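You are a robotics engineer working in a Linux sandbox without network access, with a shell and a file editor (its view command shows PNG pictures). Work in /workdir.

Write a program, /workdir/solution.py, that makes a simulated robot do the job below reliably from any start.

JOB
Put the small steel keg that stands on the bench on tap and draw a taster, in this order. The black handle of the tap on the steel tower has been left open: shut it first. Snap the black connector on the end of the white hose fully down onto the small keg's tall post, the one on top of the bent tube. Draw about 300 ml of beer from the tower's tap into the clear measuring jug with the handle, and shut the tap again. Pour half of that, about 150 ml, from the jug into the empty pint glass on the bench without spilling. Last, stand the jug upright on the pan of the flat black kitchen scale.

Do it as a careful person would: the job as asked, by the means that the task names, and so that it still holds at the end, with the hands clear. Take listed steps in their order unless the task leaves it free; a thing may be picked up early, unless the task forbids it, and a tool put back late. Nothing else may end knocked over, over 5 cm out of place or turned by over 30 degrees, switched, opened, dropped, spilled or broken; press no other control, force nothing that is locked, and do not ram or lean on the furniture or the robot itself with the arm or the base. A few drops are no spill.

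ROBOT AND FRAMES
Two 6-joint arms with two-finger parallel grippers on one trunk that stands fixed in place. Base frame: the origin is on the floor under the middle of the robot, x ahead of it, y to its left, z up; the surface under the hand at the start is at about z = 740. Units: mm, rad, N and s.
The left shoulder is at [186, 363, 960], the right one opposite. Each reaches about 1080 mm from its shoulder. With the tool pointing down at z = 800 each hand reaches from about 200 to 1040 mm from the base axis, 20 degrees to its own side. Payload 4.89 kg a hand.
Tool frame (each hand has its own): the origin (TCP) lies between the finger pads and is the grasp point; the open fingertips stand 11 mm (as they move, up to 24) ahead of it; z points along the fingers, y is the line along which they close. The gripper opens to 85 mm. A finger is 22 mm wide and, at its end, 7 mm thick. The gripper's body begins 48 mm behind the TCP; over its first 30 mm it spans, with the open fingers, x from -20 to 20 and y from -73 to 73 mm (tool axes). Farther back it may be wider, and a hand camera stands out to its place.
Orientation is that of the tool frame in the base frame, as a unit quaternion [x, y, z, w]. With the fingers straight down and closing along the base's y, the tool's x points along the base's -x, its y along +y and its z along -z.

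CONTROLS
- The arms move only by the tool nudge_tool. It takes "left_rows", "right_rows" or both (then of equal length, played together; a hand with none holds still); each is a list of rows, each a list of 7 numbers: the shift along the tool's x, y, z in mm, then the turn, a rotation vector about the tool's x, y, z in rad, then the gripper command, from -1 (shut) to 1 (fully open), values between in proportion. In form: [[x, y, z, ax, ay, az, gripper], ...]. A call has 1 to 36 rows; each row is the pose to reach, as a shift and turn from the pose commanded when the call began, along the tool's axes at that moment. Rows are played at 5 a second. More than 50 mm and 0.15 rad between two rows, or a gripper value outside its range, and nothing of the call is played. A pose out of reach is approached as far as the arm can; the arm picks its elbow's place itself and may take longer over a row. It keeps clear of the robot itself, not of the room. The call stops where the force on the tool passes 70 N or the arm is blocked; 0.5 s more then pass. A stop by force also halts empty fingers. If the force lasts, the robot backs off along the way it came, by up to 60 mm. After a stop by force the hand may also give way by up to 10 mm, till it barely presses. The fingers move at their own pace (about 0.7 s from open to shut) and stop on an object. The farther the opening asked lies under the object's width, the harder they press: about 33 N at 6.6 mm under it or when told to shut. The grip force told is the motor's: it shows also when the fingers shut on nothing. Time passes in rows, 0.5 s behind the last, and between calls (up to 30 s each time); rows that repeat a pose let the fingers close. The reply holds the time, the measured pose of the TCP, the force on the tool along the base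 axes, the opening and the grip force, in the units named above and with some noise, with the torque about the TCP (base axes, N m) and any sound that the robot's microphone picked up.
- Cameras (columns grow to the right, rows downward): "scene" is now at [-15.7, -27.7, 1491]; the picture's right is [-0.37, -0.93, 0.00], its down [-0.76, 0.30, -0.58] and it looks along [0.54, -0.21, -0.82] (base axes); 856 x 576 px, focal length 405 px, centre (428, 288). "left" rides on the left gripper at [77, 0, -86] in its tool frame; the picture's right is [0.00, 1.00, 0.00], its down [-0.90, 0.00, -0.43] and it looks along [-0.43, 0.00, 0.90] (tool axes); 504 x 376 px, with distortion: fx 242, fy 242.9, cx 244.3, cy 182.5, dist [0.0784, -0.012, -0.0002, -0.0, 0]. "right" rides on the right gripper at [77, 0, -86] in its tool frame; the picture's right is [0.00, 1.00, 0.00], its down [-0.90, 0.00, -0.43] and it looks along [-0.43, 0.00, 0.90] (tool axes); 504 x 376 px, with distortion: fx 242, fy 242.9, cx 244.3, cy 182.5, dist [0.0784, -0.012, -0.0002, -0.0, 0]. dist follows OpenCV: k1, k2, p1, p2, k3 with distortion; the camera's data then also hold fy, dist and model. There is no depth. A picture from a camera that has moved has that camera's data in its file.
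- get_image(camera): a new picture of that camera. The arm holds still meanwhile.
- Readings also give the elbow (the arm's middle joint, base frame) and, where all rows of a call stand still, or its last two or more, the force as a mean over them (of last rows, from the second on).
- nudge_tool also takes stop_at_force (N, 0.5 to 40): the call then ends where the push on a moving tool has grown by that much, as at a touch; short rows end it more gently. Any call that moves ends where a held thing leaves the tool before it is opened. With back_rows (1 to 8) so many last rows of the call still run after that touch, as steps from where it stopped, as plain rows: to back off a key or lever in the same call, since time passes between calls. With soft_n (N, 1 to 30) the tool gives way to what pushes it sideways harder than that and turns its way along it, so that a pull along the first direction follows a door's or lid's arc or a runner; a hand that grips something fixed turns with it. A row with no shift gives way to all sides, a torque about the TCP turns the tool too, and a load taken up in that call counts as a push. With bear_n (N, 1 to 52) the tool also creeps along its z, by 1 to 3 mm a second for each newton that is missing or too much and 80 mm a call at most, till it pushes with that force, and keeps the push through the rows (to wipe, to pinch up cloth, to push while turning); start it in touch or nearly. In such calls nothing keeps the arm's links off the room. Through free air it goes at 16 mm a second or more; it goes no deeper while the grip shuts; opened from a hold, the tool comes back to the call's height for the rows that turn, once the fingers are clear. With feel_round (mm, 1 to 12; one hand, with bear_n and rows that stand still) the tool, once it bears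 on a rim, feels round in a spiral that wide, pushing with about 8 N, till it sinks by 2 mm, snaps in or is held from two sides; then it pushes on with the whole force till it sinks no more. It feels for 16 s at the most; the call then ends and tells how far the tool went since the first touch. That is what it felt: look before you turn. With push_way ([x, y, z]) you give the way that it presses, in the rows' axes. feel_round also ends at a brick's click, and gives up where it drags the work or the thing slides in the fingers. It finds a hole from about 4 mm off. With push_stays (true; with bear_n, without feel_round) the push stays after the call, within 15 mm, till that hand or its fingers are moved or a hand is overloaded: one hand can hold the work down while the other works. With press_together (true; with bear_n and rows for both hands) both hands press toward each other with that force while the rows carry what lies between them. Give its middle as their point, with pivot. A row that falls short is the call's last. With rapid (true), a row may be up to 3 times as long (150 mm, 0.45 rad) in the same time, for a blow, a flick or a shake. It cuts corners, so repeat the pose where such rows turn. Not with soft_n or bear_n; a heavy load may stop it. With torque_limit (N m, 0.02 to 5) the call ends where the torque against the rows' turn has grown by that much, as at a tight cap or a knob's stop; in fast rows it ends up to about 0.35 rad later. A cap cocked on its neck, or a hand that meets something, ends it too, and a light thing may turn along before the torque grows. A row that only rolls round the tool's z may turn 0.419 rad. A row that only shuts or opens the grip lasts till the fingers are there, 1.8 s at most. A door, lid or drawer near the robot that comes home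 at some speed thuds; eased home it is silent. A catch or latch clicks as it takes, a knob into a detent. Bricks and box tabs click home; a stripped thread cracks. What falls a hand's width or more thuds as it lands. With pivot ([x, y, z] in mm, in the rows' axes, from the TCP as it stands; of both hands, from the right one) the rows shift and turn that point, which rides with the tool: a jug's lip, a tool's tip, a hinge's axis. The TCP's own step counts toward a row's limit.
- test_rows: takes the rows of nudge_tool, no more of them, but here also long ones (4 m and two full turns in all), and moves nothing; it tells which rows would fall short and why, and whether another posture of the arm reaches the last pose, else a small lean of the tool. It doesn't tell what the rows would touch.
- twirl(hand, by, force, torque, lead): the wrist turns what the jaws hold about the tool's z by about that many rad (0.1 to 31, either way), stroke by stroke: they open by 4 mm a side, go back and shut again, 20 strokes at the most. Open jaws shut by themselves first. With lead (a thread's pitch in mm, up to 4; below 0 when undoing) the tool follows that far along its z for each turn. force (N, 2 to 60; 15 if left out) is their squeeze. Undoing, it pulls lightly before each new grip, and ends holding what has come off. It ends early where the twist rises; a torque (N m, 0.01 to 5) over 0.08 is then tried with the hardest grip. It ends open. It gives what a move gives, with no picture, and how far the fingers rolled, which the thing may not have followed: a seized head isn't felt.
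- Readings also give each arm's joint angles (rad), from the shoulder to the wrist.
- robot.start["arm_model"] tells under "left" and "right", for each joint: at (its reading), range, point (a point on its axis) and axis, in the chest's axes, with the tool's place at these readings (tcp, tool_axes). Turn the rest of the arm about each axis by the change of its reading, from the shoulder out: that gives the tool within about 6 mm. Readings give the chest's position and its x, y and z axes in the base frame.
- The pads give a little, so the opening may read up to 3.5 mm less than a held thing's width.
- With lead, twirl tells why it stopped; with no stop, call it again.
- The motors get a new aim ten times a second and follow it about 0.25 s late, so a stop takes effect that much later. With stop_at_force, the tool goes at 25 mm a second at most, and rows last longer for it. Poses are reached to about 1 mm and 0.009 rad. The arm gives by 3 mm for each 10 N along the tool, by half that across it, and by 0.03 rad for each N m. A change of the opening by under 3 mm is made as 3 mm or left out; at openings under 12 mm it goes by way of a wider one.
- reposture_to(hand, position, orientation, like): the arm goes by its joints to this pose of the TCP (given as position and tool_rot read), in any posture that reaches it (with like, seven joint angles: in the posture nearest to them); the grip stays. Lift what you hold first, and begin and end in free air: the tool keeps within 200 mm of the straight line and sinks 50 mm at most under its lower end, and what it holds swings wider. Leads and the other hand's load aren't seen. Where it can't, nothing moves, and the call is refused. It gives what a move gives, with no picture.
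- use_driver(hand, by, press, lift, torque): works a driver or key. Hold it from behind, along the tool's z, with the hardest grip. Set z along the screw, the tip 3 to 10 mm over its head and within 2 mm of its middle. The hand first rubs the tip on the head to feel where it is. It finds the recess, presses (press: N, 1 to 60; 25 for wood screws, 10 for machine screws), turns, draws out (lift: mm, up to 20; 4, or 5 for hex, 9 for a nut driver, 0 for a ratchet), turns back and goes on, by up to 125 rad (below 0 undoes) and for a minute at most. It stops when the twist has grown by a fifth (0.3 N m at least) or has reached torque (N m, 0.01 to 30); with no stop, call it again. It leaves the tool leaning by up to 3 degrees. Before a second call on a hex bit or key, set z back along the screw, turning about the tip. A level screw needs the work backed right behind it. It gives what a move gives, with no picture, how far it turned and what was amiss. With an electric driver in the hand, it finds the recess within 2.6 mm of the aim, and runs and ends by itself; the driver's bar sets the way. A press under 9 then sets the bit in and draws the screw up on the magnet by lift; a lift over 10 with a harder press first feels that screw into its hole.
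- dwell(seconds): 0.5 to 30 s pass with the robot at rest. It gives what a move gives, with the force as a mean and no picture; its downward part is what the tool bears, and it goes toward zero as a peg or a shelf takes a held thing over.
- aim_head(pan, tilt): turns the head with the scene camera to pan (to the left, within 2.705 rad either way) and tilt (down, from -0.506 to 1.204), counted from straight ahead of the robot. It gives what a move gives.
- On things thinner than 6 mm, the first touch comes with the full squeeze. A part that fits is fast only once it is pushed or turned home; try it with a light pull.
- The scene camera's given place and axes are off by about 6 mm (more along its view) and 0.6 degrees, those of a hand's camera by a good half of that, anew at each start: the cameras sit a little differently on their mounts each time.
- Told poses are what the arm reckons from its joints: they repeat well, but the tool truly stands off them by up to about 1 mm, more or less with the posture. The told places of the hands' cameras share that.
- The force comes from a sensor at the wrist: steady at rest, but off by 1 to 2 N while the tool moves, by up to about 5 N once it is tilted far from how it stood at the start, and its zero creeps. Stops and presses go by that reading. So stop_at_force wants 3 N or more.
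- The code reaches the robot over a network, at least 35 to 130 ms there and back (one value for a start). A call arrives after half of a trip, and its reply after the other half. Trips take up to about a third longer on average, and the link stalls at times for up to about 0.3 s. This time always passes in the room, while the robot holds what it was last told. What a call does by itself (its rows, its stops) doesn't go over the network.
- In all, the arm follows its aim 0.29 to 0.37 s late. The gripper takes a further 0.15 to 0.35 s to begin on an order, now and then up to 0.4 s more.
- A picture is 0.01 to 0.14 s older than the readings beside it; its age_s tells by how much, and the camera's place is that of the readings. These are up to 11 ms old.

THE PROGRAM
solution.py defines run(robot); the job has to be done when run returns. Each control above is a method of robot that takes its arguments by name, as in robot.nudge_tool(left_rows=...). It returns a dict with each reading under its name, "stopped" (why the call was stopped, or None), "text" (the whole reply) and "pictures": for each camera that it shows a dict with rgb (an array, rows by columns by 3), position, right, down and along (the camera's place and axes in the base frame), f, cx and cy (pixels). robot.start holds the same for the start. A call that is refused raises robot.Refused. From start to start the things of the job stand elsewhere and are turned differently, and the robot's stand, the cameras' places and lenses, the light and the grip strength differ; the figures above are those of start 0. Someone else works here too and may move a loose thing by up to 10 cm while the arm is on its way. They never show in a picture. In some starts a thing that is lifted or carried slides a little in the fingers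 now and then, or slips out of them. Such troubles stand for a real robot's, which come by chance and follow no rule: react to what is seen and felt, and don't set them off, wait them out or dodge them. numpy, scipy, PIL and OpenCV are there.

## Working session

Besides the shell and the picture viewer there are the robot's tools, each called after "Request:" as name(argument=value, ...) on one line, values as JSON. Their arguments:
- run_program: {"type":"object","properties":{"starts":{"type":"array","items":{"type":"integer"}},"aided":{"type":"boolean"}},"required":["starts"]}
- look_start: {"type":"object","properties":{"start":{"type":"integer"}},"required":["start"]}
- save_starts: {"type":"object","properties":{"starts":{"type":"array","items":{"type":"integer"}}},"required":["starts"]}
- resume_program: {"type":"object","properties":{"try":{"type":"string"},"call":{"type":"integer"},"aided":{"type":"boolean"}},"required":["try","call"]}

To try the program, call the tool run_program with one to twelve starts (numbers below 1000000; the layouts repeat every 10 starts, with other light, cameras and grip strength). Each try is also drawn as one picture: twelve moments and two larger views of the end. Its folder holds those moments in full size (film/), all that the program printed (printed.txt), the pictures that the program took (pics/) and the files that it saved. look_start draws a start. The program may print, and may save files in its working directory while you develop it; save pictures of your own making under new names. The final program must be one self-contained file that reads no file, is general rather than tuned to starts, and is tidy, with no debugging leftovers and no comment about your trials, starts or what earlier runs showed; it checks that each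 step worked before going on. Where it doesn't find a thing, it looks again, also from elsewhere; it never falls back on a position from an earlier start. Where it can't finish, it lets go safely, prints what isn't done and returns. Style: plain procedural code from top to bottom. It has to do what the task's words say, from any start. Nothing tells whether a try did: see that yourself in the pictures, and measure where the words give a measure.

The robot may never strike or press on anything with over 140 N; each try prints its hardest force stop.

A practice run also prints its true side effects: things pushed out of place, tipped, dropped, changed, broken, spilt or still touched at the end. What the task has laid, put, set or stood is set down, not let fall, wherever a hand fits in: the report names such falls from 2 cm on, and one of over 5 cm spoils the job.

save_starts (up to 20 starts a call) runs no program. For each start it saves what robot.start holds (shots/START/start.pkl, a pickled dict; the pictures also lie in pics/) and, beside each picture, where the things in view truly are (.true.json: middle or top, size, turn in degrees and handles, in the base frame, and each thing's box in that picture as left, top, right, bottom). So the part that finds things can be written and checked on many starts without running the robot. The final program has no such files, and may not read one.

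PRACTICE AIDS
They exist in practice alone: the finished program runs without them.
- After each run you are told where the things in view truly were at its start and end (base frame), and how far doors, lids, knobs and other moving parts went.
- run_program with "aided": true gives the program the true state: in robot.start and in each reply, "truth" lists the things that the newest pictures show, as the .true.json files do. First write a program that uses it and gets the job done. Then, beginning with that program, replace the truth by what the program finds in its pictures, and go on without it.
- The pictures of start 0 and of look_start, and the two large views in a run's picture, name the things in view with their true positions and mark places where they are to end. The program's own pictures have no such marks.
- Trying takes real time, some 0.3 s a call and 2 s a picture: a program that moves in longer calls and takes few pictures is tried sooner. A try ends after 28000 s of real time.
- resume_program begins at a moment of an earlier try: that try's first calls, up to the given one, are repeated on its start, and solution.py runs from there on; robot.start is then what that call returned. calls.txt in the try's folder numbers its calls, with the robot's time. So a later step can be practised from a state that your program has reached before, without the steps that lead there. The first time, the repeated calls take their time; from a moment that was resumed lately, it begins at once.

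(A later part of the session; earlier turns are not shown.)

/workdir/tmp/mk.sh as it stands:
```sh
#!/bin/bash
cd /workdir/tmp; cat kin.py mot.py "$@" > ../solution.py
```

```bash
        tilt = goal
        if not carry(robot, 'left', tilted(angle, tilts)) or (goal in (0, 50) and glass_has_moved(goal > 0)):
            break
        if goal > 50: show('left', 'tilt %.0f' % goal)
    else:
        log('hold', [weight_borne(robot, 'left') for _ in range(8)])
        done = True
    play(robot, 'left', tilted(angle, np.linspace(tilt, 0, int(tilt / 4) + 2)[1:]))
    return done


def pour_half(robot):
    alarms = []

    def glass_has_moved(may_be_hidden):
        moved = len(alarms) < 2 and has_moved(robot, GLASS_RADIUS, before, may_be_hidden)
        alarms.extend([True] * moved)
        return moved

    for _ in range(8):
        find_glass(robot)
        park(robot, 'left')
        before = sighting(picture(robot, 'scene'), GLASS_RADIUS, found['glass'], 35)
        if take_jug(robot, 'left', lambda hold: pour_heading(hold)[0]) and leave_tray(robot):
            room, angle = pour_heading(found['hold'])
            log('pour heading', np.degrees(angle), room)
            require(room > 0, 'there is no room to pour')
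            if carry(robot, 'left', route_to('left', *tilted(angle, [0])[0], 35)) and pour(robot, angle, glass_has_moved):
                return
        rest_jug(robot, 'left')
    raise RuntimeError('the pour was broken off too often')


def jug_to_scale(robot):
    rest_jug(robot, 'left', BETWEEN_ARMS, 'right')
    park(robot, 'left')
    for _ in range(8):
        find_scale(robot)
        if take_jug(robot, 'right'):
            pan, now = pan_centre(), found['jug'][1]
            angle = max(np.arange(24) * np.pi / 12, key=lambda a: 3 * np.cos(a - now) + min(
                40, room_for('right', [standing(pan + 50 * Z, a)], found['hold'])))
            if (carry(robot, 'right', route_to('right', *hold_pose(*standing(pan + 45 * Z, angle), found['hold']), 35))
                    and scale_is_there(robot) and lower_jug(robot, 'right', pan, angle)):
                for view in look_down(robot, 'right', pan + JUG_HEIGHT * Z, 280, 0.8):
                    keep('final', view)
                    log('final', match([view], jug_model, [*pan, angle], [30, 30, 0, 0], [2, 2, 0, 0.05]))
                return
        rest_jug(robot, 'right')
    raise RuntimeError('the jug is not on the scale')


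E
cat > e_run.py <<'E'
# ---------------------------------------------------------------- the job

def first_shut_tap(robot):
    shut_tap(robot, find_tap(robot))
    park(robot, 'left')


def run(robot):
    note(robot.start)
    for hand in SIDE:
        aims[hand], grips[hand] = pose(hand), 1.0
    steps = [('look over the bench', survey), ('shut the tap', first_shut_tap), ('connect the keg', connect_keg),
             ('draw the taster', draw_beer), ('pour half into the glass', pour_half),
             ('stand the jug on the scale', jug_to_scale)]
    try:
        require(park(robot, 'left') and park(robot, 'right'), 'the arms cannot get out of the way')
        note(robot.aim_head(pan=0.2, tilt=0.9))
        while steps:
            steps[0][1](robot)
            steps.pop(0)
        display(robot)
    except (RuntimeError, robot.Refused) as trouble:
        print('Stopped: %s. Not done: %s.' % (trouble, '; '.join(name for name, _ in steps)))
        show('left'); show('right')
        return
    for hand in SIDE:
        park(robot, hand)
E
cat > x_dbg.py <<'E'
import pickle,time
np.set_printoptions(precision=2,suppress=True,linewidth=250)
DATA=[]; LAST={}
def log(*a): print('%.0f'%readings['time_s'],*[round(float(x),2) if isinstance(x,(float,np.floating)) else x for x in a])
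def show(h,tag=''):
    r=readings; log(tag,'p',r[h+'_position'],'F',r[h+'_contact_force'],'w',r[h+'_width'],(r['stopped'] or '')[11:60].replace('the force on the tool',''),[l for l in r['text'].split('\n') if l.startswith('heard') or 'reach' in l] or '')
def things():
    T=LAST.get('truth',[]); T=T['things'] if isinstance(T,dict) else T
    return {t['name']:t for t in T}
def keep(tag,pic):
    n=len(DATA); cv2.imwrite('d%03d.png'%n,pic['rgb'][...,::-1])
    DATA.append(dict(tag=tag,pic={k:v for k,v in pic.items() if k!='rgb' and isinstance(k,str)},truth=things(),r={k:v for k,v in readings.items() if k not in('pictures','truth','text','arm_model')},found=pickle.loads(pickle.dumps({k:v for k,v in found.items() if k not in('views','spots')})),mounts=dict(mounts)))
    pickle.dump(DATA,open('data.pkl','wb'))
def display(robot):
    for v in look_at(robot,'right',pan_centre()-90*X,300,[0,0.5,-0.5],1.5): keep('display',v)
E
python3 - <<'E'
s=open('a_motion.py').read()
old=s[s.index("# The things: heights"):s.index("# ---------------------------------------------------------------- geometry")]
new='''VIEW_DATA = ('rgb', 'position', 'right', 'down', 'along', 'f', 'fy', 'cx', 'cy', 'dist')
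LOOKOUTS = ((330, 430, 1330, 0), (330, 160, 1360, 0), (480, 160, 1360, 0.35), (480, 430, 1360, 0.35))
BETWEEN_ARMS = np.array([260, 40, BENCH])

# The things: heights above the bench or their own foot, and sizes
TAP_HEIGHT, TAP_GRIP, SPOUT_AHEAD, TRAY_HEIGHT = 283.0, 78.0, 40.0, 18.0
TAP_OPEN, TAP_SHUT = 0.56, -0.045
KEG_RADIUS, KEG_HEIGHT, POST_HEIGHT = 113.0, 297.0, 470.0
PLUG_RADIUS, COLLAR, PLUG_DEPTH = 12.7, 10.0, 24.0
PLUG_BALLS = np.array([[15.0, 0, 12, 25], [-5, 0, 12, 16]])
JUG_HEIGHT, JUG_RADIUS, JUG_LIP, JUG_GRAMS = 145.0, 58.5, 71.0, 160.0
JUG_GRIP, JUG_SAG = np.array([79.0, 0, 113]), 0.035
JUG_BALLS = np.array([[*(radius * np.array([np.cos(a), np.sin(a)])), z, 22] for a in np.arange(6) * np.pi / 3
                      for z, radius in ((15, 30), (70, 34), (125, 38))]
                     + [[-58, 0, 135, 14], [95, 0, 35, 16], [95, 0, 80, 16]])
GLASS_HEIGHT, GLASS_RADIUS = 149.0, 39.7
PAN_HEIGHT, PAN_AHEAD = 18.0, 19.0

# The beer: ml to draw, the tap's ml a second, the seconds that opening and shutting add, the tilt that leaves half
TASTER, FLOW, TAP_LAG, HALF_TILT = 300.0, 46.7, 1.9, 68.3

readings = {}
aims = {}
grips = {}
loads = {}
mounts = {}
obstacles = {}
found = {}


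'''
s=s.replace("\n"+old,new)
s=s.replace('''def play(robot''','''def force(hand):
    return np.array(readings[hand + '_contact_force'], float)


def play(robot''')
s=s.replace("columns = [(*base[:2], 75, 0, 1030) for base in ARM_BASE.values()] + [(-60, 0, 110, 0, 1580)]","columns = [(*ARM_BASE[hand][:2], 75, 0, 1030), (*ARM_BASE[other][:2], 230, 0, 1060), (-60, 0, 110, 0, 1580)]")
s=s.replace("gap_between(balls, np.vstack(arm_balls(other, joints(other), None))))","gap_between(balls, np.vstack(arm_balls(other, joints(other), None))) - 30)")
open('a_motion.py','w').write(s)
s=open('b_match.py').read()
old=s[s.index("def match("):s.index("def strokes_along")]
new='''def matches(views, model, guess, spans, steps, reach, count):
    """The best sets of figures within the spans round the guess, each with how well it fits the views, best first."""
    guess, steps = np.array(guess, float), np.array(steps, float)
    counts = np.round(np.array(spans) / (steps + 1e-9))
    cells = np.stack(np.meshgrid(*[np.arange(-n, n + 1) for n in counts]), axis=-1).reshape(-1, len(steps))
    scores = np.hstack([score(views, model, guess + some * steps, reach)
                        for some in np.array_split(cells, len(cells) // 2000 + 1)])
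    fits = []
    while len(fits) < count and scores.max() > -1:
        cell = cells[scores.argmax()]
        scores[np.abs(cells - cell).max(axis=1) <= 2] = -1
        fits.append(refine(views, model, guess + cell * steps, steps, reach))
    return sorted(zip(fits, score(views, model, np.array(fits), 0.75 * reach)), key=lambda pair: -pair[1])


def match(views, model, guess, spans, steps, reach=2.0):
    return matches(views, model, guess, spans, steps, reach, 5)[0]


'''
s=s.replace(old,new)
open('b_match.py','w').write(s)
s=open('b_models.py').read()
old=s[s.index("def tap_model"):s.index("def scale_model")]
new='''def handle_model(figures, eye):
    """The tap's handle. Figures: its pivot, the heading away from the spout, and how far it is open."""
    pivot, axes = upright(figures)
    lever = (axes @ turned(np.outer(figures[:, 4], -Y)))[..., 2]
    outline = np.vstack([flanks([(6.3, 20), (10.8, 94)], 5), arc(10.8, 101, 20, 160, 5)])
    return [('dark', placed(outline, pivot, facing(pivot, lever, eye)))]


def tap_model(figures, eye):
    """The handle with the tower and the drip tray."""
    pivot, axes = upright(figures)
    tower, outline = pivot + 80 * axes[..., 0], np.vstack([flanks([(38, -200), (38, 20)], 25), arc(39, 37, 0, 180, 10)])
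    return handle_model(figures, eye) + [('any', placed(outline, tower, facing(tower, Z, eye))),
                                         ('dark', placed(box(-55, 136, 168, -267), pivot, axes))]


'''
s=s.replace(old,new)
old=s[s.index("def post_model"):s.index("def held_jug_model")]
new='''def lump_model(figures, eye):
    """The connector from afar. Figures: its middle and its heading."""
    middle, axes = upright(figures)
    return [('black', silhouette([(12, -26), (12, 26)], middle, axes[..., 0], eye, 9))]


def leaning(figures):
    """Place and axis from figures that are x, y, z and how far the axis leans along x and y."""
    return figures[:, :3], np.column_stack([figures[:, 3:], np.sqrt(1 - (figures[:, 3:] ** 2).sum(axis=1))])


def tip_model(figures, eye):
    """The tall post with its O-ring and its nut. Figures: its tip and its lean."""
    tip, axis = leaning(figures)
    axes = facing(tip, axis, eye)
    return [('any', placed(flanks([(9, -34), (9, -22)], 4), tip, axes)),
            ('any', silhouette([(7.5, -18), (7.25, 0)], tip, axis, eye, 3)[:, :-6]),
            ('line', placed(arc(7.3, -2.5, 220, 320, 6), tip, axes))]


def post_model(figures, eye):
    """The tall post with the straight part of its tube."""
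    tip, axis = leaning(figures)
    return tip_model(figures, eye) + [('any', placed(flanks([(4.75, -95), (4.75, -39)], 6), tip, facing(tip, axis, eye)))]


def post_on_keg(figures):
    """The post's figures from the keg's foot and the heading that the tube is bent to."""
    foot, axes = upright(figures)
    return np.hstack([foot + 42 * axes[..., 0] + POST_HEIGHT * Z, 0.285 * axes[:, :2, 0]])


def near_jug_model(figures, eye):
    return [('band', strokes) for _, strokes in jug_model(figures, eye)]


'''
s=s.replace(old,new)
open('b_models.py','w').write(s)
E
sed -i "s/    view = robot.get_image(camera=camera)\['pictures'\]\[camera\]/    LAST.update(robot.get_image(camera=camera)); view = LAST['pictures'][camera]/" c_find.py
./mk.sh a_motion.py x_dbg.py b_match.py b_models.py c_find.py d_steps.py e_run.py; python3 -m pyflakes ../solution.py 2>&1 | head; python3 -c "import sys; sys.path.insert(0,'..'); import solution"; wc ../solution.py
```

```text
python3.13: No module named pyflakes
 1477  8412 66157 ../solution.py
```

```bash
cd /workdir/src; ls -la; cat mk.sh; cat a_motion.py
```

```text
total 152
drwxr-xr-x 3 agent agent  4096 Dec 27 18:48 .
drwxr-xr-x 8 agent agent  4096 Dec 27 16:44 ..
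-rw-r--r-- 1 agent agent 12142 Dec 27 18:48 a_motion.py
-rw-r--r-- 1 agent agent   989 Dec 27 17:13 b_look.py
-rw-r--r-- 1 agent agent  8721 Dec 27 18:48 b_match.py
-rw-r--r-- 1 agent agent  5247 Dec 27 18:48 b_models.py
-rw-r--r-- 1 agent agent 18369 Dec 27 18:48 c_find.py
-rw-r--r-- 1 agent agent  4702 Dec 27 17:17 c_stub.py
-rw-r--r-- 1 agent agent 19488 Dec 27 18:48 d_steps.py
-rw-r--r-- 1 agent agent  1084 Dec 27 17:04 e10.py
-rw-r--r-- 1 agent agent  1567 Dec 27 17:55 e11.py
-rw-r--r-- 1 agent agent  1246 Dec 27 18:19 e12.py
-rw-r--r-- 1 agent agent  1951 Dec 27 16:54 e9.py
-rw-r--r-- 1 agent agent  1038 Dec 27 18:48 e_run.py
-rwxr-xr-x 1 agent agent    55 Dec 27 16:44 mk.sh
-rw-r--r-- 1 agent agent  5067 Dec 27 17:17 mock.py
drwxr-xr-x 2 agent agent  4096 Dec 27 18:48 old
-rw-r--r-- 1 agent agent  1181 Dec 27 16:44 t1.py
-rw-r--r-- 1 agent agent   833 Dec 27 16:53 t2.py
-rw-r--r-- 1 agent agent   720 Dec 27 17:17 t3.py
-rw-r--r-- 1 agent agent  1199 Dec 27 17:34 t4.py
-rw-r--r-- 1 agent agent  1152 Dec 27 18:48 x_dbg.py
-rw-r--r-- 1 agent agent  2192 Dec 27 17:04 x_jug.py
#!/bin/bash
cd /workdir/src; cat "$@" > ../solution.py
"""Puts the small keg on tap, draws 300 ml, pours half of it into the pint glass and stands the jug on the scale."""
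import cv2
import numpy as np
from scipy.optimize import least_squares
from scipy.spatial.transform import Rotation

X, Y, Z = np.eye(3)
BENCH = 740.0

# The arms
SIDE = {'left': -1, 'right': 1}
ARM_BASE = {'left': np.array([60.0, 420, 960]), 'right': np.array([60.0, -420, 960])}
UPPER_ARM, FOREARM, WRIST_OFFSET, WRIST_LINK, TOOL_LENGTH = 425.0, 392.0, 134.0, 100.0, 242.0
JOINT_LOW = np.array([-2.9, -1.6, 0.25, -1.1, 0.2, -3.0])
JOINT_HIGH = np.array([2.9, 1.9, 2.82, 4.7, 2.9, 3.0])
HAND_BALLS = np.array([[0, 0, -110, 45], [0, 35, -60, 40], [0, -35, -60, 40], [0, 38, -15, 22], [0, -38, -15, 22],
                       [0, 25, 8, 18], [0, -25, 8, 18], [80, 0, -92, 26], [60, 0, -120, 22]], float)
CAMERA_AT = np.array([77.0, 0, -86])
CLEAR_VIEW, FINGER_ROW = 0.16, 212
VIEW_DATA = ('rgb', 'position', 'right', 'down', 'along', 'f', 'fy', 'cx', 'cy', 'dist')
LOOKOUTS = ((330, 430, 1330, 0), (330, 160, 1360, 0), (480, 160, 1360, 0.35), (480, 430, 1360, 0.35))
BETWEEN_ARMS = np.array([260, 40, BENCH])

# The things: heights above the bench or their own foot, and sizes
TAP_HEIGHT, TAP_GRIP, SPOUT_AHEAD, TRAY_HEIGHT = 283.0, 78.0, 40.0, 18.0
TAP_OPEN, TAP_SHUT = 0.56, -0.045
KEG_RADIUS, KEG_HEIGHT, POST_HEIGHT = 113.0, 297.0, 470.0
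PLUG_RADIUS, COLLAR, PLUG_DEPTH = 12.7, 10.0, 24.0
PLUG_BALLS = np.array([[15.0, 0, 12, 25], [-5, 0, 12, 16]])
JUG_HEIGHT, JUG_RADIUS, JUG_LIP, JUG_GRAMS = 145.0, 58.5, 71.0, 160.0
JUG_GRIP, JUG_SAG = np.array([79.0, 0, 113]), 0.035
JUG_BALLS = np.array([[*(radius * np.array([np.cos(a), np.sin(a)])), z, 22] for a in np.arange(6) * np.pi / 3
                      for z, radius in ((15, 30), (70, 34), (125, 38))]
                     + [[-58, 0, 135, 14], [95, 0, 35, 16], [95, 0, 80, 16]])
GLASS_HEIGHT, GLASS_RADIUS = 149.0, 39.7
PAN_HEIGHT, PAN_AHEAD = 18.0, 19.0

# The beer: ml to draw, the tap's ml a second, the seconds that opening and shutting add, the tilt that leaves half
TASTER, FLOW, TAP_LAG, HALF_TILT = 300.0, 46.7, 1.9, 68.3

readings = {}
aims = {}
grips = {}
loads = {}
mounts = {}
obstacles = {}
found = {}


# ---------------------------------------------------------------- geometry

def unit(v):
    return np.asarray(v, float) / np.linalg.norm(v)


def heading(angle):
    return np.array([np.cos(angle), np.sin(angle), 0])


def turn(axis, angle):
    return cv2.Rodrigues(unit(axis) * angle)[0]


def frame(z, x):
    """Axes with the given z, and with x as near to the given one as it can be."""
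    z = unit(z)
    x = unit(x - z * (z @ x))
    return np.column_stack([x, np.cross(z, x), z])


def turn_between(first, second):
    return Rotation.from_matrix(first.T @ second).as_rotvec()


# ---------------------------------------------------------------- kinematics and clearance

def forward(hand, q):
    """The tool's place and axes at these joint angles, and the corners of the arm from the shoulder out."""
    out, across = heading(SIDE[hand] * q[0]), SIDE[hand] * heading(SIDE[hand] * q[0] + np.pi / 2)
    pitch = q[1] + q[2] - q[3]
    link = np.cos(pitch) * out - np.sin(pitch) * Z
    z = np.cos(q[4]) * across - np.sin(q[4]) * (np.sin(pitch) * out + np.cos(pitch) * Z)
    elbow = ARM_BASE[hand] + UPPER_ARM * (np.sin(q[1]) * out + np.cos(q[1]) * Z)
    wrist = elbow + FOREARM * (np.sin(q[1] + q[2]) * out + np.cos(q[1] + q[2]) * Z)
    centre = wrist + WRIST_OFFSET * across + WRIST_LINK * link
    corners = [ARM_BASE[hand] + WRIST_OFFSET * across, elbow + WRIST_OFFSET * across, elbow, wrist,
               wrist + WRIST_OFFSET * across, centre]
    return centre + TOOL_LENGTH * z, frame(z, turn(z, SIDE[hand] * q[5]) @ -link), corners


def inverse(hand, place, axes):
    """The joint angles for a pose in the arm's usual posture, or None if it is out of reach."""
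    side, z = SIDE[hand], axes[:, 2]
    centre = place - TOOL_LENGTH * z - ARM_BASE[hand]
    if np.hypot(*centre[:2]) <= WRIST_OFFSET:
        return None
    yaw = np.arctan2(centre[1], centre[0]) - side * np.arcsin(WRIST_OFFSET / np.hypot(*centre[:2]))
    out, across = heading(yaw), side * heading(yaw + np.pi / 2)
    pitch = np.arctan2(-z @ out, -z[2])
    link = np.cos(pitch) * out - np.sin(pitch) * Z
    wrist = centre - WRIST_LINK * link
    fold = ((wrist @ out) ** 2 + wrist[2] ** 2 - UPPER_ARM ** 2 - FOREARM ** 2) / (2 * UPPER_ARM * FOREARM)
    if abs(fold) > 1:
        return None
    elbow = np.arccos(fold)
    shoulder = np.arctan2(wrist @ out, wrist[2]) - np.arctan2(FOREARM * np.sin(elbow), UPPER_ARM + FOREARM * fold)
    q = np.array([side * yaw, shoulder, elbow, (shoulder + elbow - pitch + 1.3) % (2 * np.pi) - 1.3,
                  np.arccos(np.clip(across @ z, -1, 1)),
                  side * np.arctan2(np.cross(axes[:, 0], link) @ z, -link @ axes[:, 0])])
    return q if np.all((q > JOINT_LOW) & (q < JOINT_HIGH)) else None


def joints(hand):
    return np.delete(np.array(readings[hand + '_joint angles'], float), 2)


def rod(start, end, radius, count):
    return np.column_stack([np.linspace(start, end, count), np.full(count, radius)])


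def arm_balls(hand, q, load):
    """Balls (x, y, z, radius) that cover the upper arm, the forearm, and the wrist with the hand and its load."""
    place, axes, (shoulder, outer_elbow, elbow, wrist, knee, centre) = forward(hand, q)
    carried = HAND_BALLS if load is None else np.vstack([HAND_BALLS, load])
    far = np.vstack([rod(wrist, knee, 48, 3), rod(1.2 * knee - 0.2 * centre, centre, 46, 3),
                     rod(centre - 20 * axes[:, 2], centre + 90 * axes[:, 2], 46, 3),
                     np.column_stack([place + carried[:, :3] @ axes.T, carried[:, 3]])])
    return rod(shoulder, outer_elbow, 62, 8), rod(elbow, wrist, 48, 8), far


def gap_between(first, second):
    apart = np.linalg.norm(first[:, None, :3] - second[None, :, :3], axis=2)
    return (apart - first[:, None, 3] - second[None, :, 3]).min()


def clearance(hand, q, load=None, ignore=()):
    """The least gap between the arm with its load and the bench, the known things on it and the robot itself."""
    if q is None:
        return -np.inf
    upper, fore, far = arm_balls(hand, q, load)
    other = 'left' if hand == 'right' else 'right'
    balls = np.vstack([fore, far])
    columns = [(*ARM_BASE[hand][:2], 75, 0, 1030), (*ARM_BASE[other][:2], 230, 0, 1060), (-60, 0, 110, 0, 1580)]
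    columns = np.array(columns + [c for name in obstacles if name not in ignore for c in obstacles[name]])
    aside = np.linalg.norm(balls[:, None, :2] - columns[:, :2], axis=2) - columns[:, 2]
    above = np.maximum(balls[:, 2:3] - columns[:, 4], columns[:, 3] - balls[:, 2:3])
    outside = np.where((aside > 0) & (above > 0), np.hypot(aside, above), np.maximum(aside, above))
    return min((outside - balls[:, 3:]).min(), (balls[:, 2] - balls[:, 3]).min() - BENCH, gap_between(far, upper),
               gap_between(far[9:], fore[:-1]), gap_between(balls, np.vstack(arm_balls(other, joints(other), None))) - 30)


# ---------------------------------------------------------------- motion

def note(reply):
    readings.update(reply)
    return reply


def pose(hand):
    return np.array(readings[hand + '_position'], float), Rotation.from_quat(readings[hand + '_tool_rot']).as_matrix()


def force(hand):
    return np.array(readings[hand + '_contact_force'], float)


def play(robot, hand, poses, **options):
    """Runs the tool through the poses, a row each. False if it was stopped on the way."""
    while poses:
        place, axes = aims[hand]
        rows = [[*(axes.T @ (p - place)), *turn_between(axes, r), grips[hand]] for p, r in poses[:36]]
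        rows = rows[:next((k for k, row in enumerate(rows) if np.linalg.norm(row[3:6]) > 2.2), len(rows))]
        reply = note(robot.nudge_tool(**{hand + '_rows': np.array(rows).tolist()}, **options))
        cut_short = bool(reply['stopped']) or 'out of reach' in reply['text']
        aims[hand] = pose(hand) if cut_short or 'bear_n' in options else poses[len(rows) - 1]
        if cut_short:
            return False
        poses = poses[len(rows):]
    return True


def line(start, end, step):
    """Poses from start to end on a straight line, at most step mm apart."""
    swing = turn_between(start[1], end[1])
    count = int(max(np.linalg.norm(end[0] - start[0]) / step, np.linalg.norm(swing) / min(0.11, step / 200))) + 1
    return [(start[0] + (end[0] - start[0]) * k / count, start[1] @ cv2.Rodrigues(swing * k / count)[0])
            for k in range(1, count + 1)]


def glide(robot, hand, place, axes=None, step=25, **options):
    end = (place, aims[hand][1] if axes is None else axes)
    return play(robot, hand, line(aims[hand], end, step) + [end], **options)


def set_grip(robot, hand, width):
    grips[hand] = width / 42.5 - 1
    play(robot, hand, [aims[hand]] * 4)


def joint_path(hand, corners, step):
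    path = []
    for start, end in zip(corners, corners[1:]):
        places, axes = zip(*[forward(hand, q)[:2] for q in np.linspace(start, end, 9)])
        count = int(8 * max(np.linalg.norm(np.diff(places, axis=0), axis=1).max() / step,
                            max(np.linalg.norm(turn_between(a, b)) for a, b in zip(axes, axes[1:])) / 0.11)) + 1
        path += list(np.linspace(start, end, count + 1)[1:])
    return path


def plan_route(hand, start, goal, step):
    """The shortest path in joint angles, direct or by a detour, that keeps clear of all that is known, or None."""
    def shifted(share, shift):
        place, axes, _ = forward(hand, start + (goal - start) * share)
        return inverse(hand, place + shift, axes)

    def length(via):
        places = [forward(hand, q)[0] for q in (start, *via, goal)]
        return np.linalg.norm(np.diff(places, axis=0), axis=1).sum() if via else 0

    def spare(q):
        gap, place = clearance(hand, q, loads.get(hand)), forward(hand, q)[0]
        if gap < min(8, *(room - 4 for _, room in ends)):
            return -np.inf
        return gap - min(35, *(room - 3 + 0.25 * np.linalg.norm(place - end) for end, room in ends))

    ends = [(forward(hand, q)[0], clearance(hand, q, loads.get(hand))) for q in (start, goal)]
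    shifts = [np.array([ahead, aside, up]) for up in (0, 80, 160, 260, 380) for ahead, aside in
              ((0, 0), (90, 0), (-90, 0), (-170, 0), (-280, 0), (0, 130), (0, -130), (-130, 150), (-130, -150))]
    shares = [[0.5], [0], [1], [0.25], [0.75], [0, 1], [0.25, 0.75]]
    detours = [[]] + [[shifted(share, shift) for share in some] for shift in shifts[1:] for some in shares]
    best, most = None, -np.inf
    for via in sorted((via for via in detours if all(q is not None for q in via)), key=length):
        path = joint_path(hand, [start, *via, goal], step)
        if all(spare(q) > most for q in path[2::3] + path[::3] + path[1::3]):
            best, most = path, min(map(spare, path))
            if most >= 0:
                break
    return best


def route_to(hand, place, axes, step):
    """Poses that take the tool through free air to this pose, or None if there is no clear way."""
    start, goal = inverse(hand, *aims[hand]), inverse(hand, place, axes)
    if clearance(hand, goal, loads.get(hand)) < -5:
        return None
    path = plan_route(hand, joints(hand) if start is None else start, goal, step)
    if path is None:
        return None
    poses = [forward(hand, q)[:2] for q in path]
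    return line(aims[hand], poses[0], 48) + poses[1:]


def travel(robot, hand, place, axes, step=42):
    poses = route_to(hand, place, axes, step)
    return poses is not None and play(robot, hand, poses + poses[-1:])


def trim(robot, hand):
    """Takes up what is left between the pose aimed at and the pose reached."""
    wanted, reached = aims[hand], pose(hand)
    aims[hand] = reached
    if np.linalg.norm(wanted[0] - reached[0]) < 15:
        glide(robot, hand, *wanted)


def park(robot, hand):
    return travel(robot, hand, np.array([330.0, -430 * SIDE[hand], 1330]), frame(-Z, -X))


def require(condition, trouble):
    if not condition:
        raise RuntimeError(trouble)
```

```bash
cd /workdir/src; cat x_dbg.py b_match.py b_models.py
```

```text
import pickle,time
np.set_printoptions(precision=2,suppress=True,linewidth=250)
DATA=[]; LAST={}
def log(*a): print('%.0f'%readings['time_s'],*[round(float(x),2) if isinstance(x,(float,np.floating)) else x for x in a])
def show(h,tag=''):
    r=readings; log(tag,'p',r[h+'_position'],'F',r[h+'_contact_force'],'w',r[h+'_width'],(r['stopped'] or '')[11:60].replace('the force on the tool',''),[l for l in r['text'].split('\n') if l.startswith('heard') or 'reach' in l] or '')
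def things():
    T=LAST.get('truth',[]); T=T['things'] if isinstance(T,dict) else T
    return {t['name']:t for t in T}
def keep(tag,pic):
    n=len(DATA); cv2.imwrite('d%03d.png'%n,pic['rgb'][...,::-1])
    DATA.append(dict(tag=tag,pic={k:v for k,v in pic.items() if k!='rgb' and isinstance(k,str)},truth=things(),r={k:v for k,v in readings.items() if k not in('pictures','truth','text','arm_model')},found=pickle.loads(pickle.dumps({k:v for k,v in found.items() if k not in('views','spots')})),mounts=dict(mounts)))
    pickle.dump(DATA,open('data.pkl','wb'))
def display(robot):
    for v in look_at(robot,'right',pan_centre()-90*X,300,[0,0.5,-0.5],1.5): keep('display',v)
# ---------------------------------------------------------------- matching outlines to pictures

def project(view, points):
    offset = points - view['position']
    depth = np.maximum(offset @ view['along'], 1)
    x, y = offset @ view['right'] / depth, offset @ view['down'] / depth
    k1, k2, p1, p2, k3 = view.get('dist', np.zeros(5))
    r2 = np.minimum(x * x + y * y, 3)
    gain = 1 + r2 * (k1 + r2 * (k2 + r2 * k3))
    x, y = x * gain + 2 * p1 * x * y + p2 * (r2 + 2 * x * x), y * gain + p1 * (r2 + 2 * y * y) + 2 * p2 * x * y
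    return np.stack([view['cx'] + view['f'] * x, view['cy'] + view.get('fy', view['f']) * y], axis=-1)


def seen_from(view, place, axes):
    """The view with its camera's place and axes told in another frame."""
    return {**view, 'position': (view['position'] - place) @ axes,
            **{name: view[name] @ axes for name in ('right', 'down', 'along')}}


def sample(image, pixels):
    flat = np.clip(pixels, -9, 9999).astype(np.float32).reshape(len(pixels), -1, 2)
    values = cv2.remap(image, flat, None, cv2.INTER_LINEAR, borderMode=cv2.BORDER_REPLICATE)
    return values.reshape(pixels.shape[:-1] + image.shape[2:])


def layer(view, kind, reach):
    """The picture as brightness, colour or warmth (wood is warm, steel is not), blurred to suit the reach."""
    if (kind, reach) not in view:
        rgb = cv2.GaussianBlur(view['rgb'].astype(np.float32), (0, 0), 0.5 * reach)
        grey = rgb.mean(axis=2)
        warmth = (rgb[..., 0] - rgb[..., 2]) / (grey + 20)
        black, light = np.percentile(grey, [0.5, 75])
        rgb, grey = (rgb - black) / (light - black), (grey - black) / (light - black)
        layers = {'steel': 1.5 * warmth, 'black': np.minimum(rgb.max(axis=2), 0.6),
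                  'any': np.dstack([grey, 1.5 * warmth, 3 * (rgb[..., 1] - grey)])}
        view[kind, reach] = layers.get(kind, grey).astype(np.float32)
    return view[kind, reach]


def seen_as(view, strokes):
    """Where the strokes lie in the picture, and the way across each of them, out of the body."""
    ends = project(view, strokes)
    run = ends[..., 1, :] - ends[..., 0, :]
    return ends.mean(axis=-2), run[..., ::-1] * [-1, 1] / (np.linalg.norm(run, axis=-1, keepdims=True) + 1e-6)


def in_sight(view, pixels):
    """Whether the pixels lie in the picture and not behind the fingers."""
    inside = np.all((pixels > 1) & (pixels < np.array(view['rgb'].shape[1::-1]) - 2), axis=-1)
    if 'opening' in view:
        inside &= (pixels[..., 1] < FINGER_ROW) | (np.abs(pixels[..., 0] - view['cx']) < 0.75 * view['opening'])
    return inside


def evidence(view, middle, across, kind, reach):
    """How well (up to 1) the picture shows a thin dark line there, or the edge of a dark, a steel or any body."""
    reach = max(reach, 3.5) if kind == 'band' else reach
    image = layer(view, kind, reach)
    if kind in ('line', 'band'):
        sides = np.minimum(sample(image, middle + 2 * reach * across), sample(image, middle - 2 * reach * across))
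        contrast = 2 * (sides - sample(image, middle)) / (sides + 0.15)
    else:
        contrast = sample(image, middle + reach * across) - sample(image, middle - reach * across)
        if kind == 'any':
            contrast = np.linalg.norm(contrast, axis=-1)
    return in_sight(view, middle) * contrast / (np.abs(contrast) + 0.15)


def score(views, model, figures, reach):
    """The mean evidence for each row of figures. A stroke out of sight counts as half a stroke without any."""
    total = count = 0
    for view in views:
        for kind, strokes in model(figures, view['position']):
            middle, across = seen_as(view, strokes)
            total = total + evidence(view, middle, across, kind, reach).sum(axis=1)
            count = count + (0.5 + 0.5 * in_sight(view, middle)).sum(axis=1)
    return total / count


def refine(views, model, figures, steps, reach):
    """Draws each stroke to the best edge near it by robust least squares. A step is the doubt about a figure."""
    guess = figures
    for span in (2 * reach, 1.5 * reach, 2.5, 2, 1.5, 1.5):
        shifts, trials = np.linspace(-span, span, 21), figures + np.vstack([0 * steps, np.diag(steps / 10)])
        slopes, misses, trust = [], [], []
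        for view in views:
            for kind, strokes in model(trials, view['position']):
                middle, across = seen_as(view, strokes)
                strength = evidence(view, middle[0] + shifts[:, None, None] * across[0], across[0], kind, max(1, span / 3))
                peak = np.maximum(strength - 0.9 * strength.max(axis=0), 0) + 1e-9
                misses.append(shifts @ peak / peak.sum(axis=0))
                trust.append(np.maximum(strength.max(axis=0), 0) ** 2 * (strength.argmax(axis=0) % 20 > 0))
                slopes.append(10 * ((middle[1:] - middle[0]) * across[0]).sum(axis=-1).T)
        slopes, misses, trust, change = np.vstack(slopes), np.hstack(misses), np.hstack(trust), 0 * steps
        for _ in range(4):
            weighed = slopes.T * trust / (1 + (3 * (misses - slopes @ change) / span) ** 2)
            change = np.linalg.solve(weighed @ slopes + 0.05 * np.eye(len(steps)),
                                     weighed @ misses + 0.05 * (guess - figures) / (steps + 1e-9))
        figures = figures + change * steps
    return figures


def matches(views, model, guess, spans, steps, reach, count):
    """The best sets of figures within the spans round the guess, each with how well it fits the views, best first."""
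    guess, steps = np.array(guess, float), np.array(steps, float)
    counts = np.round(np.array(spans) / (steps + 1e-9))
    cells = np.stack(np.meshgrid(*[np.arange(-n, n + 1) for n in counts]), axis=-1).reshape(-1, len(steps))
    scores = np.hstack([score(views, model, guess + some * steps, reach)
                        for some in np.array_split(cells, len(cells) // 2000 + 1)])
    fits = []
    while len(fits) < count and scores.max() > -1:
        cell = cells[scores.argmax()]
        scores[np.abs(cells - cell).max(axis=1) <= 2] = -1
        fits.append(refine(views, model, guess + cell * steps, steps, reach))
    return sorted(zip(fits, score(views, model, np.array(fits), 0.75 * reach)), key=lambda pair: -pair[1])


def match(views, model, guess, spans, steps, reach=2.0):
    return matches(views, model, guess, spans, steps, reach, 5)[0]


def strokes_along(corners, length):
    """The line through the corners (rows of coordinates), cut into strokes of about this length."""
    corners = np.array(corners, float)
    points = np.vstack([np.linspace(a, b, max(1, round(np.linalg.norm(b - a) / length)), endpoint=False)
                        for a, b in zip(corners, corners[1:])] + [corners[-1]])
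    return np.stack([points[:-1], points[1:]], axis=1)


def arc(radius, height, start=0, end=360, count=32):
    angles = np.radians(np.linspace(start, end, count + 1))
    return strokes_along(np.column_stack([radius * np.cos(angles), radius * np.sin(angles), 0 * angles + height]), 1e9)


def placed(strokes, origin, axes):
    """The strokes of a body's own frame at each of many places and axes."""
    return origin[:, None, None] + (strokes.reshape(-1, 3) @ np.swapaxes(axes, -1, -2)).reshape(-1, len(strokes), 2, 3)


def turned(rotations):
    return Rotation.from_rotvec(rotations).as_matrix()


def facing(origin, axis, eye):
    """Axes for bodies of revolution: z along the axis, and -y toward the eye, so that x is the side of the outline."""
    axis = np.broadcast_to(axis, origin.shape)
    side = np.cross(axis, eye - origin)
    side /= np.linalg.norm(side, axis=-1, keepdims=True)
    return np.stack([side, np.cross(axis, side), axis], axis=-1)


def flanks(profile, length):
    """Both sides of the outline of a body of revolution, from its profile of (radius, height) going up."""
    right = strokes_along([(radius, 0, height) for radius, height in profile], length)
    return np.vstack([right, right[:, ::-1] * [-1, 1, 1]])


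def silhouette(profile, origin, axis, eye, length):
    """The flanks and both ends of a body of revolution."""
    axes = facing(origin, axis, eye)
    parts = [placed(flanks(profile, length), origin, axes)]
    for (radius, height), start in ((profile[-1], 30), (profile[0], 210)):
        mirror = np.where((((eye - origin) * axis).sum(axis=1) > height)[:, None, None], 1, [1, -1, 1])
        parts.append(placed(arc(radius, height, start, start + 120, round(2 * radius / length) + 1), origin, axes * mirror))
    return np.hstack(parts)


def posed(figures):
    """Place and axes from figures that are x, y, z, heading, pitch and roll."""
    return figures[:, :3], Rotation.from_euler('ZYX', figures[:, 3:6]).as_matrix()


# ---------------------------------------------------------------- the outlines of the things

def fingers_model(figures, eye):
    """The tips of the open fingers in the tool's frame. Figures: their shift."""
    one = strokes_along([(9.6, 50.7, 0), (9.6, 50.7, 10), (9.6, 42.5, 10), (-9.6, 42.5, 10), (-9.6, 42.5, -4)], 2)
    return [('dark', np.vstack([one, one[:, ::-1] * [1, -1, 1]]) + figures[:, None, None])]


def upright(figures):
    """Place and axes from figures that begin with x, y, z and a heading."""
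    return figures[:, :3], turned(np.outer(figures[:, 3], Z))


def box(ahead, length, width, height):
    """The sides of a level rectangle, without its corners."""
    sides = [strokes_along([turn(Z, k * np.pi / 2) @ [0.5, y, 0] for y in (-0.4, 0.4)], 0.11) for k in range(4)]
    return np.vstack(sides) * [length, width, 0] + [ahead, 0, height]


def keg_model(figures, eye):
    """Figures: the middle of its foot."""
    axes = facing(figures, Z, eye)
    outline = np.vstack([arc(110, KEG_HEIGHT, 0, 180, 14), arc(KEG_RADIUS, 3, 180, 360, 14),
                         flanks([(106, 30), (106, KEG_HEIGHT - 30)], 25)])
    return [('steel', placed(outline, figures, axes)), ('dark', placed(arc(100, KEG_HEIGHT, 0, 360, 20), figures, axes))]


def handle_model(figures, eye):
    """The tap's handle. Figures: its pivot, the heading away from the spout, and how far it is open."""
    pivot, axes = upright(figures)
    lever = (axes @ turned(np.outer(figures[:, 4], -Y)))[..., 2]
    outline = np.vstack([flanks([(6.3, 20), (10.8, 94)], 5), arc(10.8, 101, 20, 160, 5)])
    return [('dark', placed(outline, pivot, facing(pivot, lever, eye)))]


def tap_model(figures, eye):
    """The handle with the tower and the drip tray."""
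    pivot, axes = upright(figures)
    tower, outline = pivot + 80 * axes[..., 0], np.vstack([flanks([(38, -200), (38, 20)], 25), arc(39, 37, 0, 180, 10)])
    return handle_model(figures, eye) + [('any', placed(outline, tower, facing(tower, Z, eye))),
                                         ('dark', placed(box(-55, 136, 168, -267), pivot, axes))]


def scale_model(figures, eye):
    """Figures: the middle of its top and its heading, away from the display."""
    return [('black', placed(box(0, 219, 168, 0), *upright(figures))),
            ('dark', placed(box(-85, 26, 60, 0)[::2, ::-1], *upright(figures)))]


def ring_model(radius):
    """A thin dark rim. Figures: its middle."""
    return lambda figures, eye: [('line', arc(radius, 0, count=36) + figures[:, None, None])]


def jug_rim(start, end, count):
    rim = arc(1, 0, start, end, count)
    from_lip = np.abs(np.arctan2(rim[..., 1:2], -rim[..., :1]))
    return rim * (JUG_RADIUS + (JUG_LIP - JUG_RADIUS) * np.exp(-(from_lip / 0.3) ** 2)) + (JUG_HEIGHT - 1.5) * Z


def jug_model(figures, eye):
    """Figures: the middle of its foot and the heading of its handle."""
    return [('line', placed(np.vstack([jug_rim(-140, 140, 40), jug_rim(140, 220, 24)]), *upright(figures)))]


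def plug_model(figures, eye):
    """The connector with its hose barb. Figures: the middle of its collar, with x toward its top and y along the barb."""
    collar, axes = posed(figures)
    profile = [(13, -10), (13, 10), (9.9, 11), (9.9, 36.2), (12.7, 37.2), (12.7, 43)]
    barb = collar + 26 * axes[..., 0]
    return [('dark', silhouette(profile, collar, axes[..., 0], eye, 3.5)),
            ('dark', placed(flanks([(6.5, 13), (6.5, 23), (0, 24.5)], 2), barb, facing(barb, axes[..., 1], eye)))]


def lump_model(figures, eye):
    """The connector from afar. Figures: its middle and its heading."""
    middle, axes = upright(figures)
    return [('black', silhouette([(12, -26), (12, 26)], middle, axes[..., 0], eye, 9))]


def leaning(figures):
    """Place and axis from figures that are x, y, z and how far the axis leans along x and y."""
    return figures[:, :3], np.column_stack([figures[:, 3:], np.sqrt(1 - (figures[:, 3:] ** 2).sum(axis=1))])


def tip_model(figures, eye):
    """The tall post with its O-ring and its nut. Figures: its tip and its lean."""
    tip, axis = leaning(figures)
    axes = facing(tip, axis, eye)
    return [('any', placed(flanks([(9, -34), (9, -22)], 4), tip, axes)),
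            ('any', silhouette([(7.5, -18), (7.25, 0)], tip, axis, eye, 3)[:, :-6]),
            ('line', placed(arc(7.3, -2.5, 220, 320, 6), tip, axes))]


def post_model(figures, eye):
    """The tall post with the straight part of its tube."""
    tip, axis = leaning(figures)
    return tip_model(figures, eye) + [('any', placed(flanks([(4.75, -95), (4.75, -39)], 6), tip, facing(tip, axis, eye)))]


def post_on_keg(figures):
    """The post's figures from the keg's foot and the heading that the tube is bent to."""
    foot, axes = upright(figures)
    return np.hstack([foot + 42 * axes[..., 0] + POST_HEIGHT * Z, 0.285 * axes[:, :2, 0]])


def near_jug_model(figures, eye):
    return [('band', strokes) for _, strokes in jug_model(figures, eye)]


def held_jug_model(side):
    """The arc of the rim that the holding hand's camera sees. Figures: the pose of the point that was gripped."""
    rim = jug_rim(24 * side, 72 * side, 24) - JUG_GRIP
    return lambda figures, eye: [('band', placed(rim, *posed(figures)))]
```

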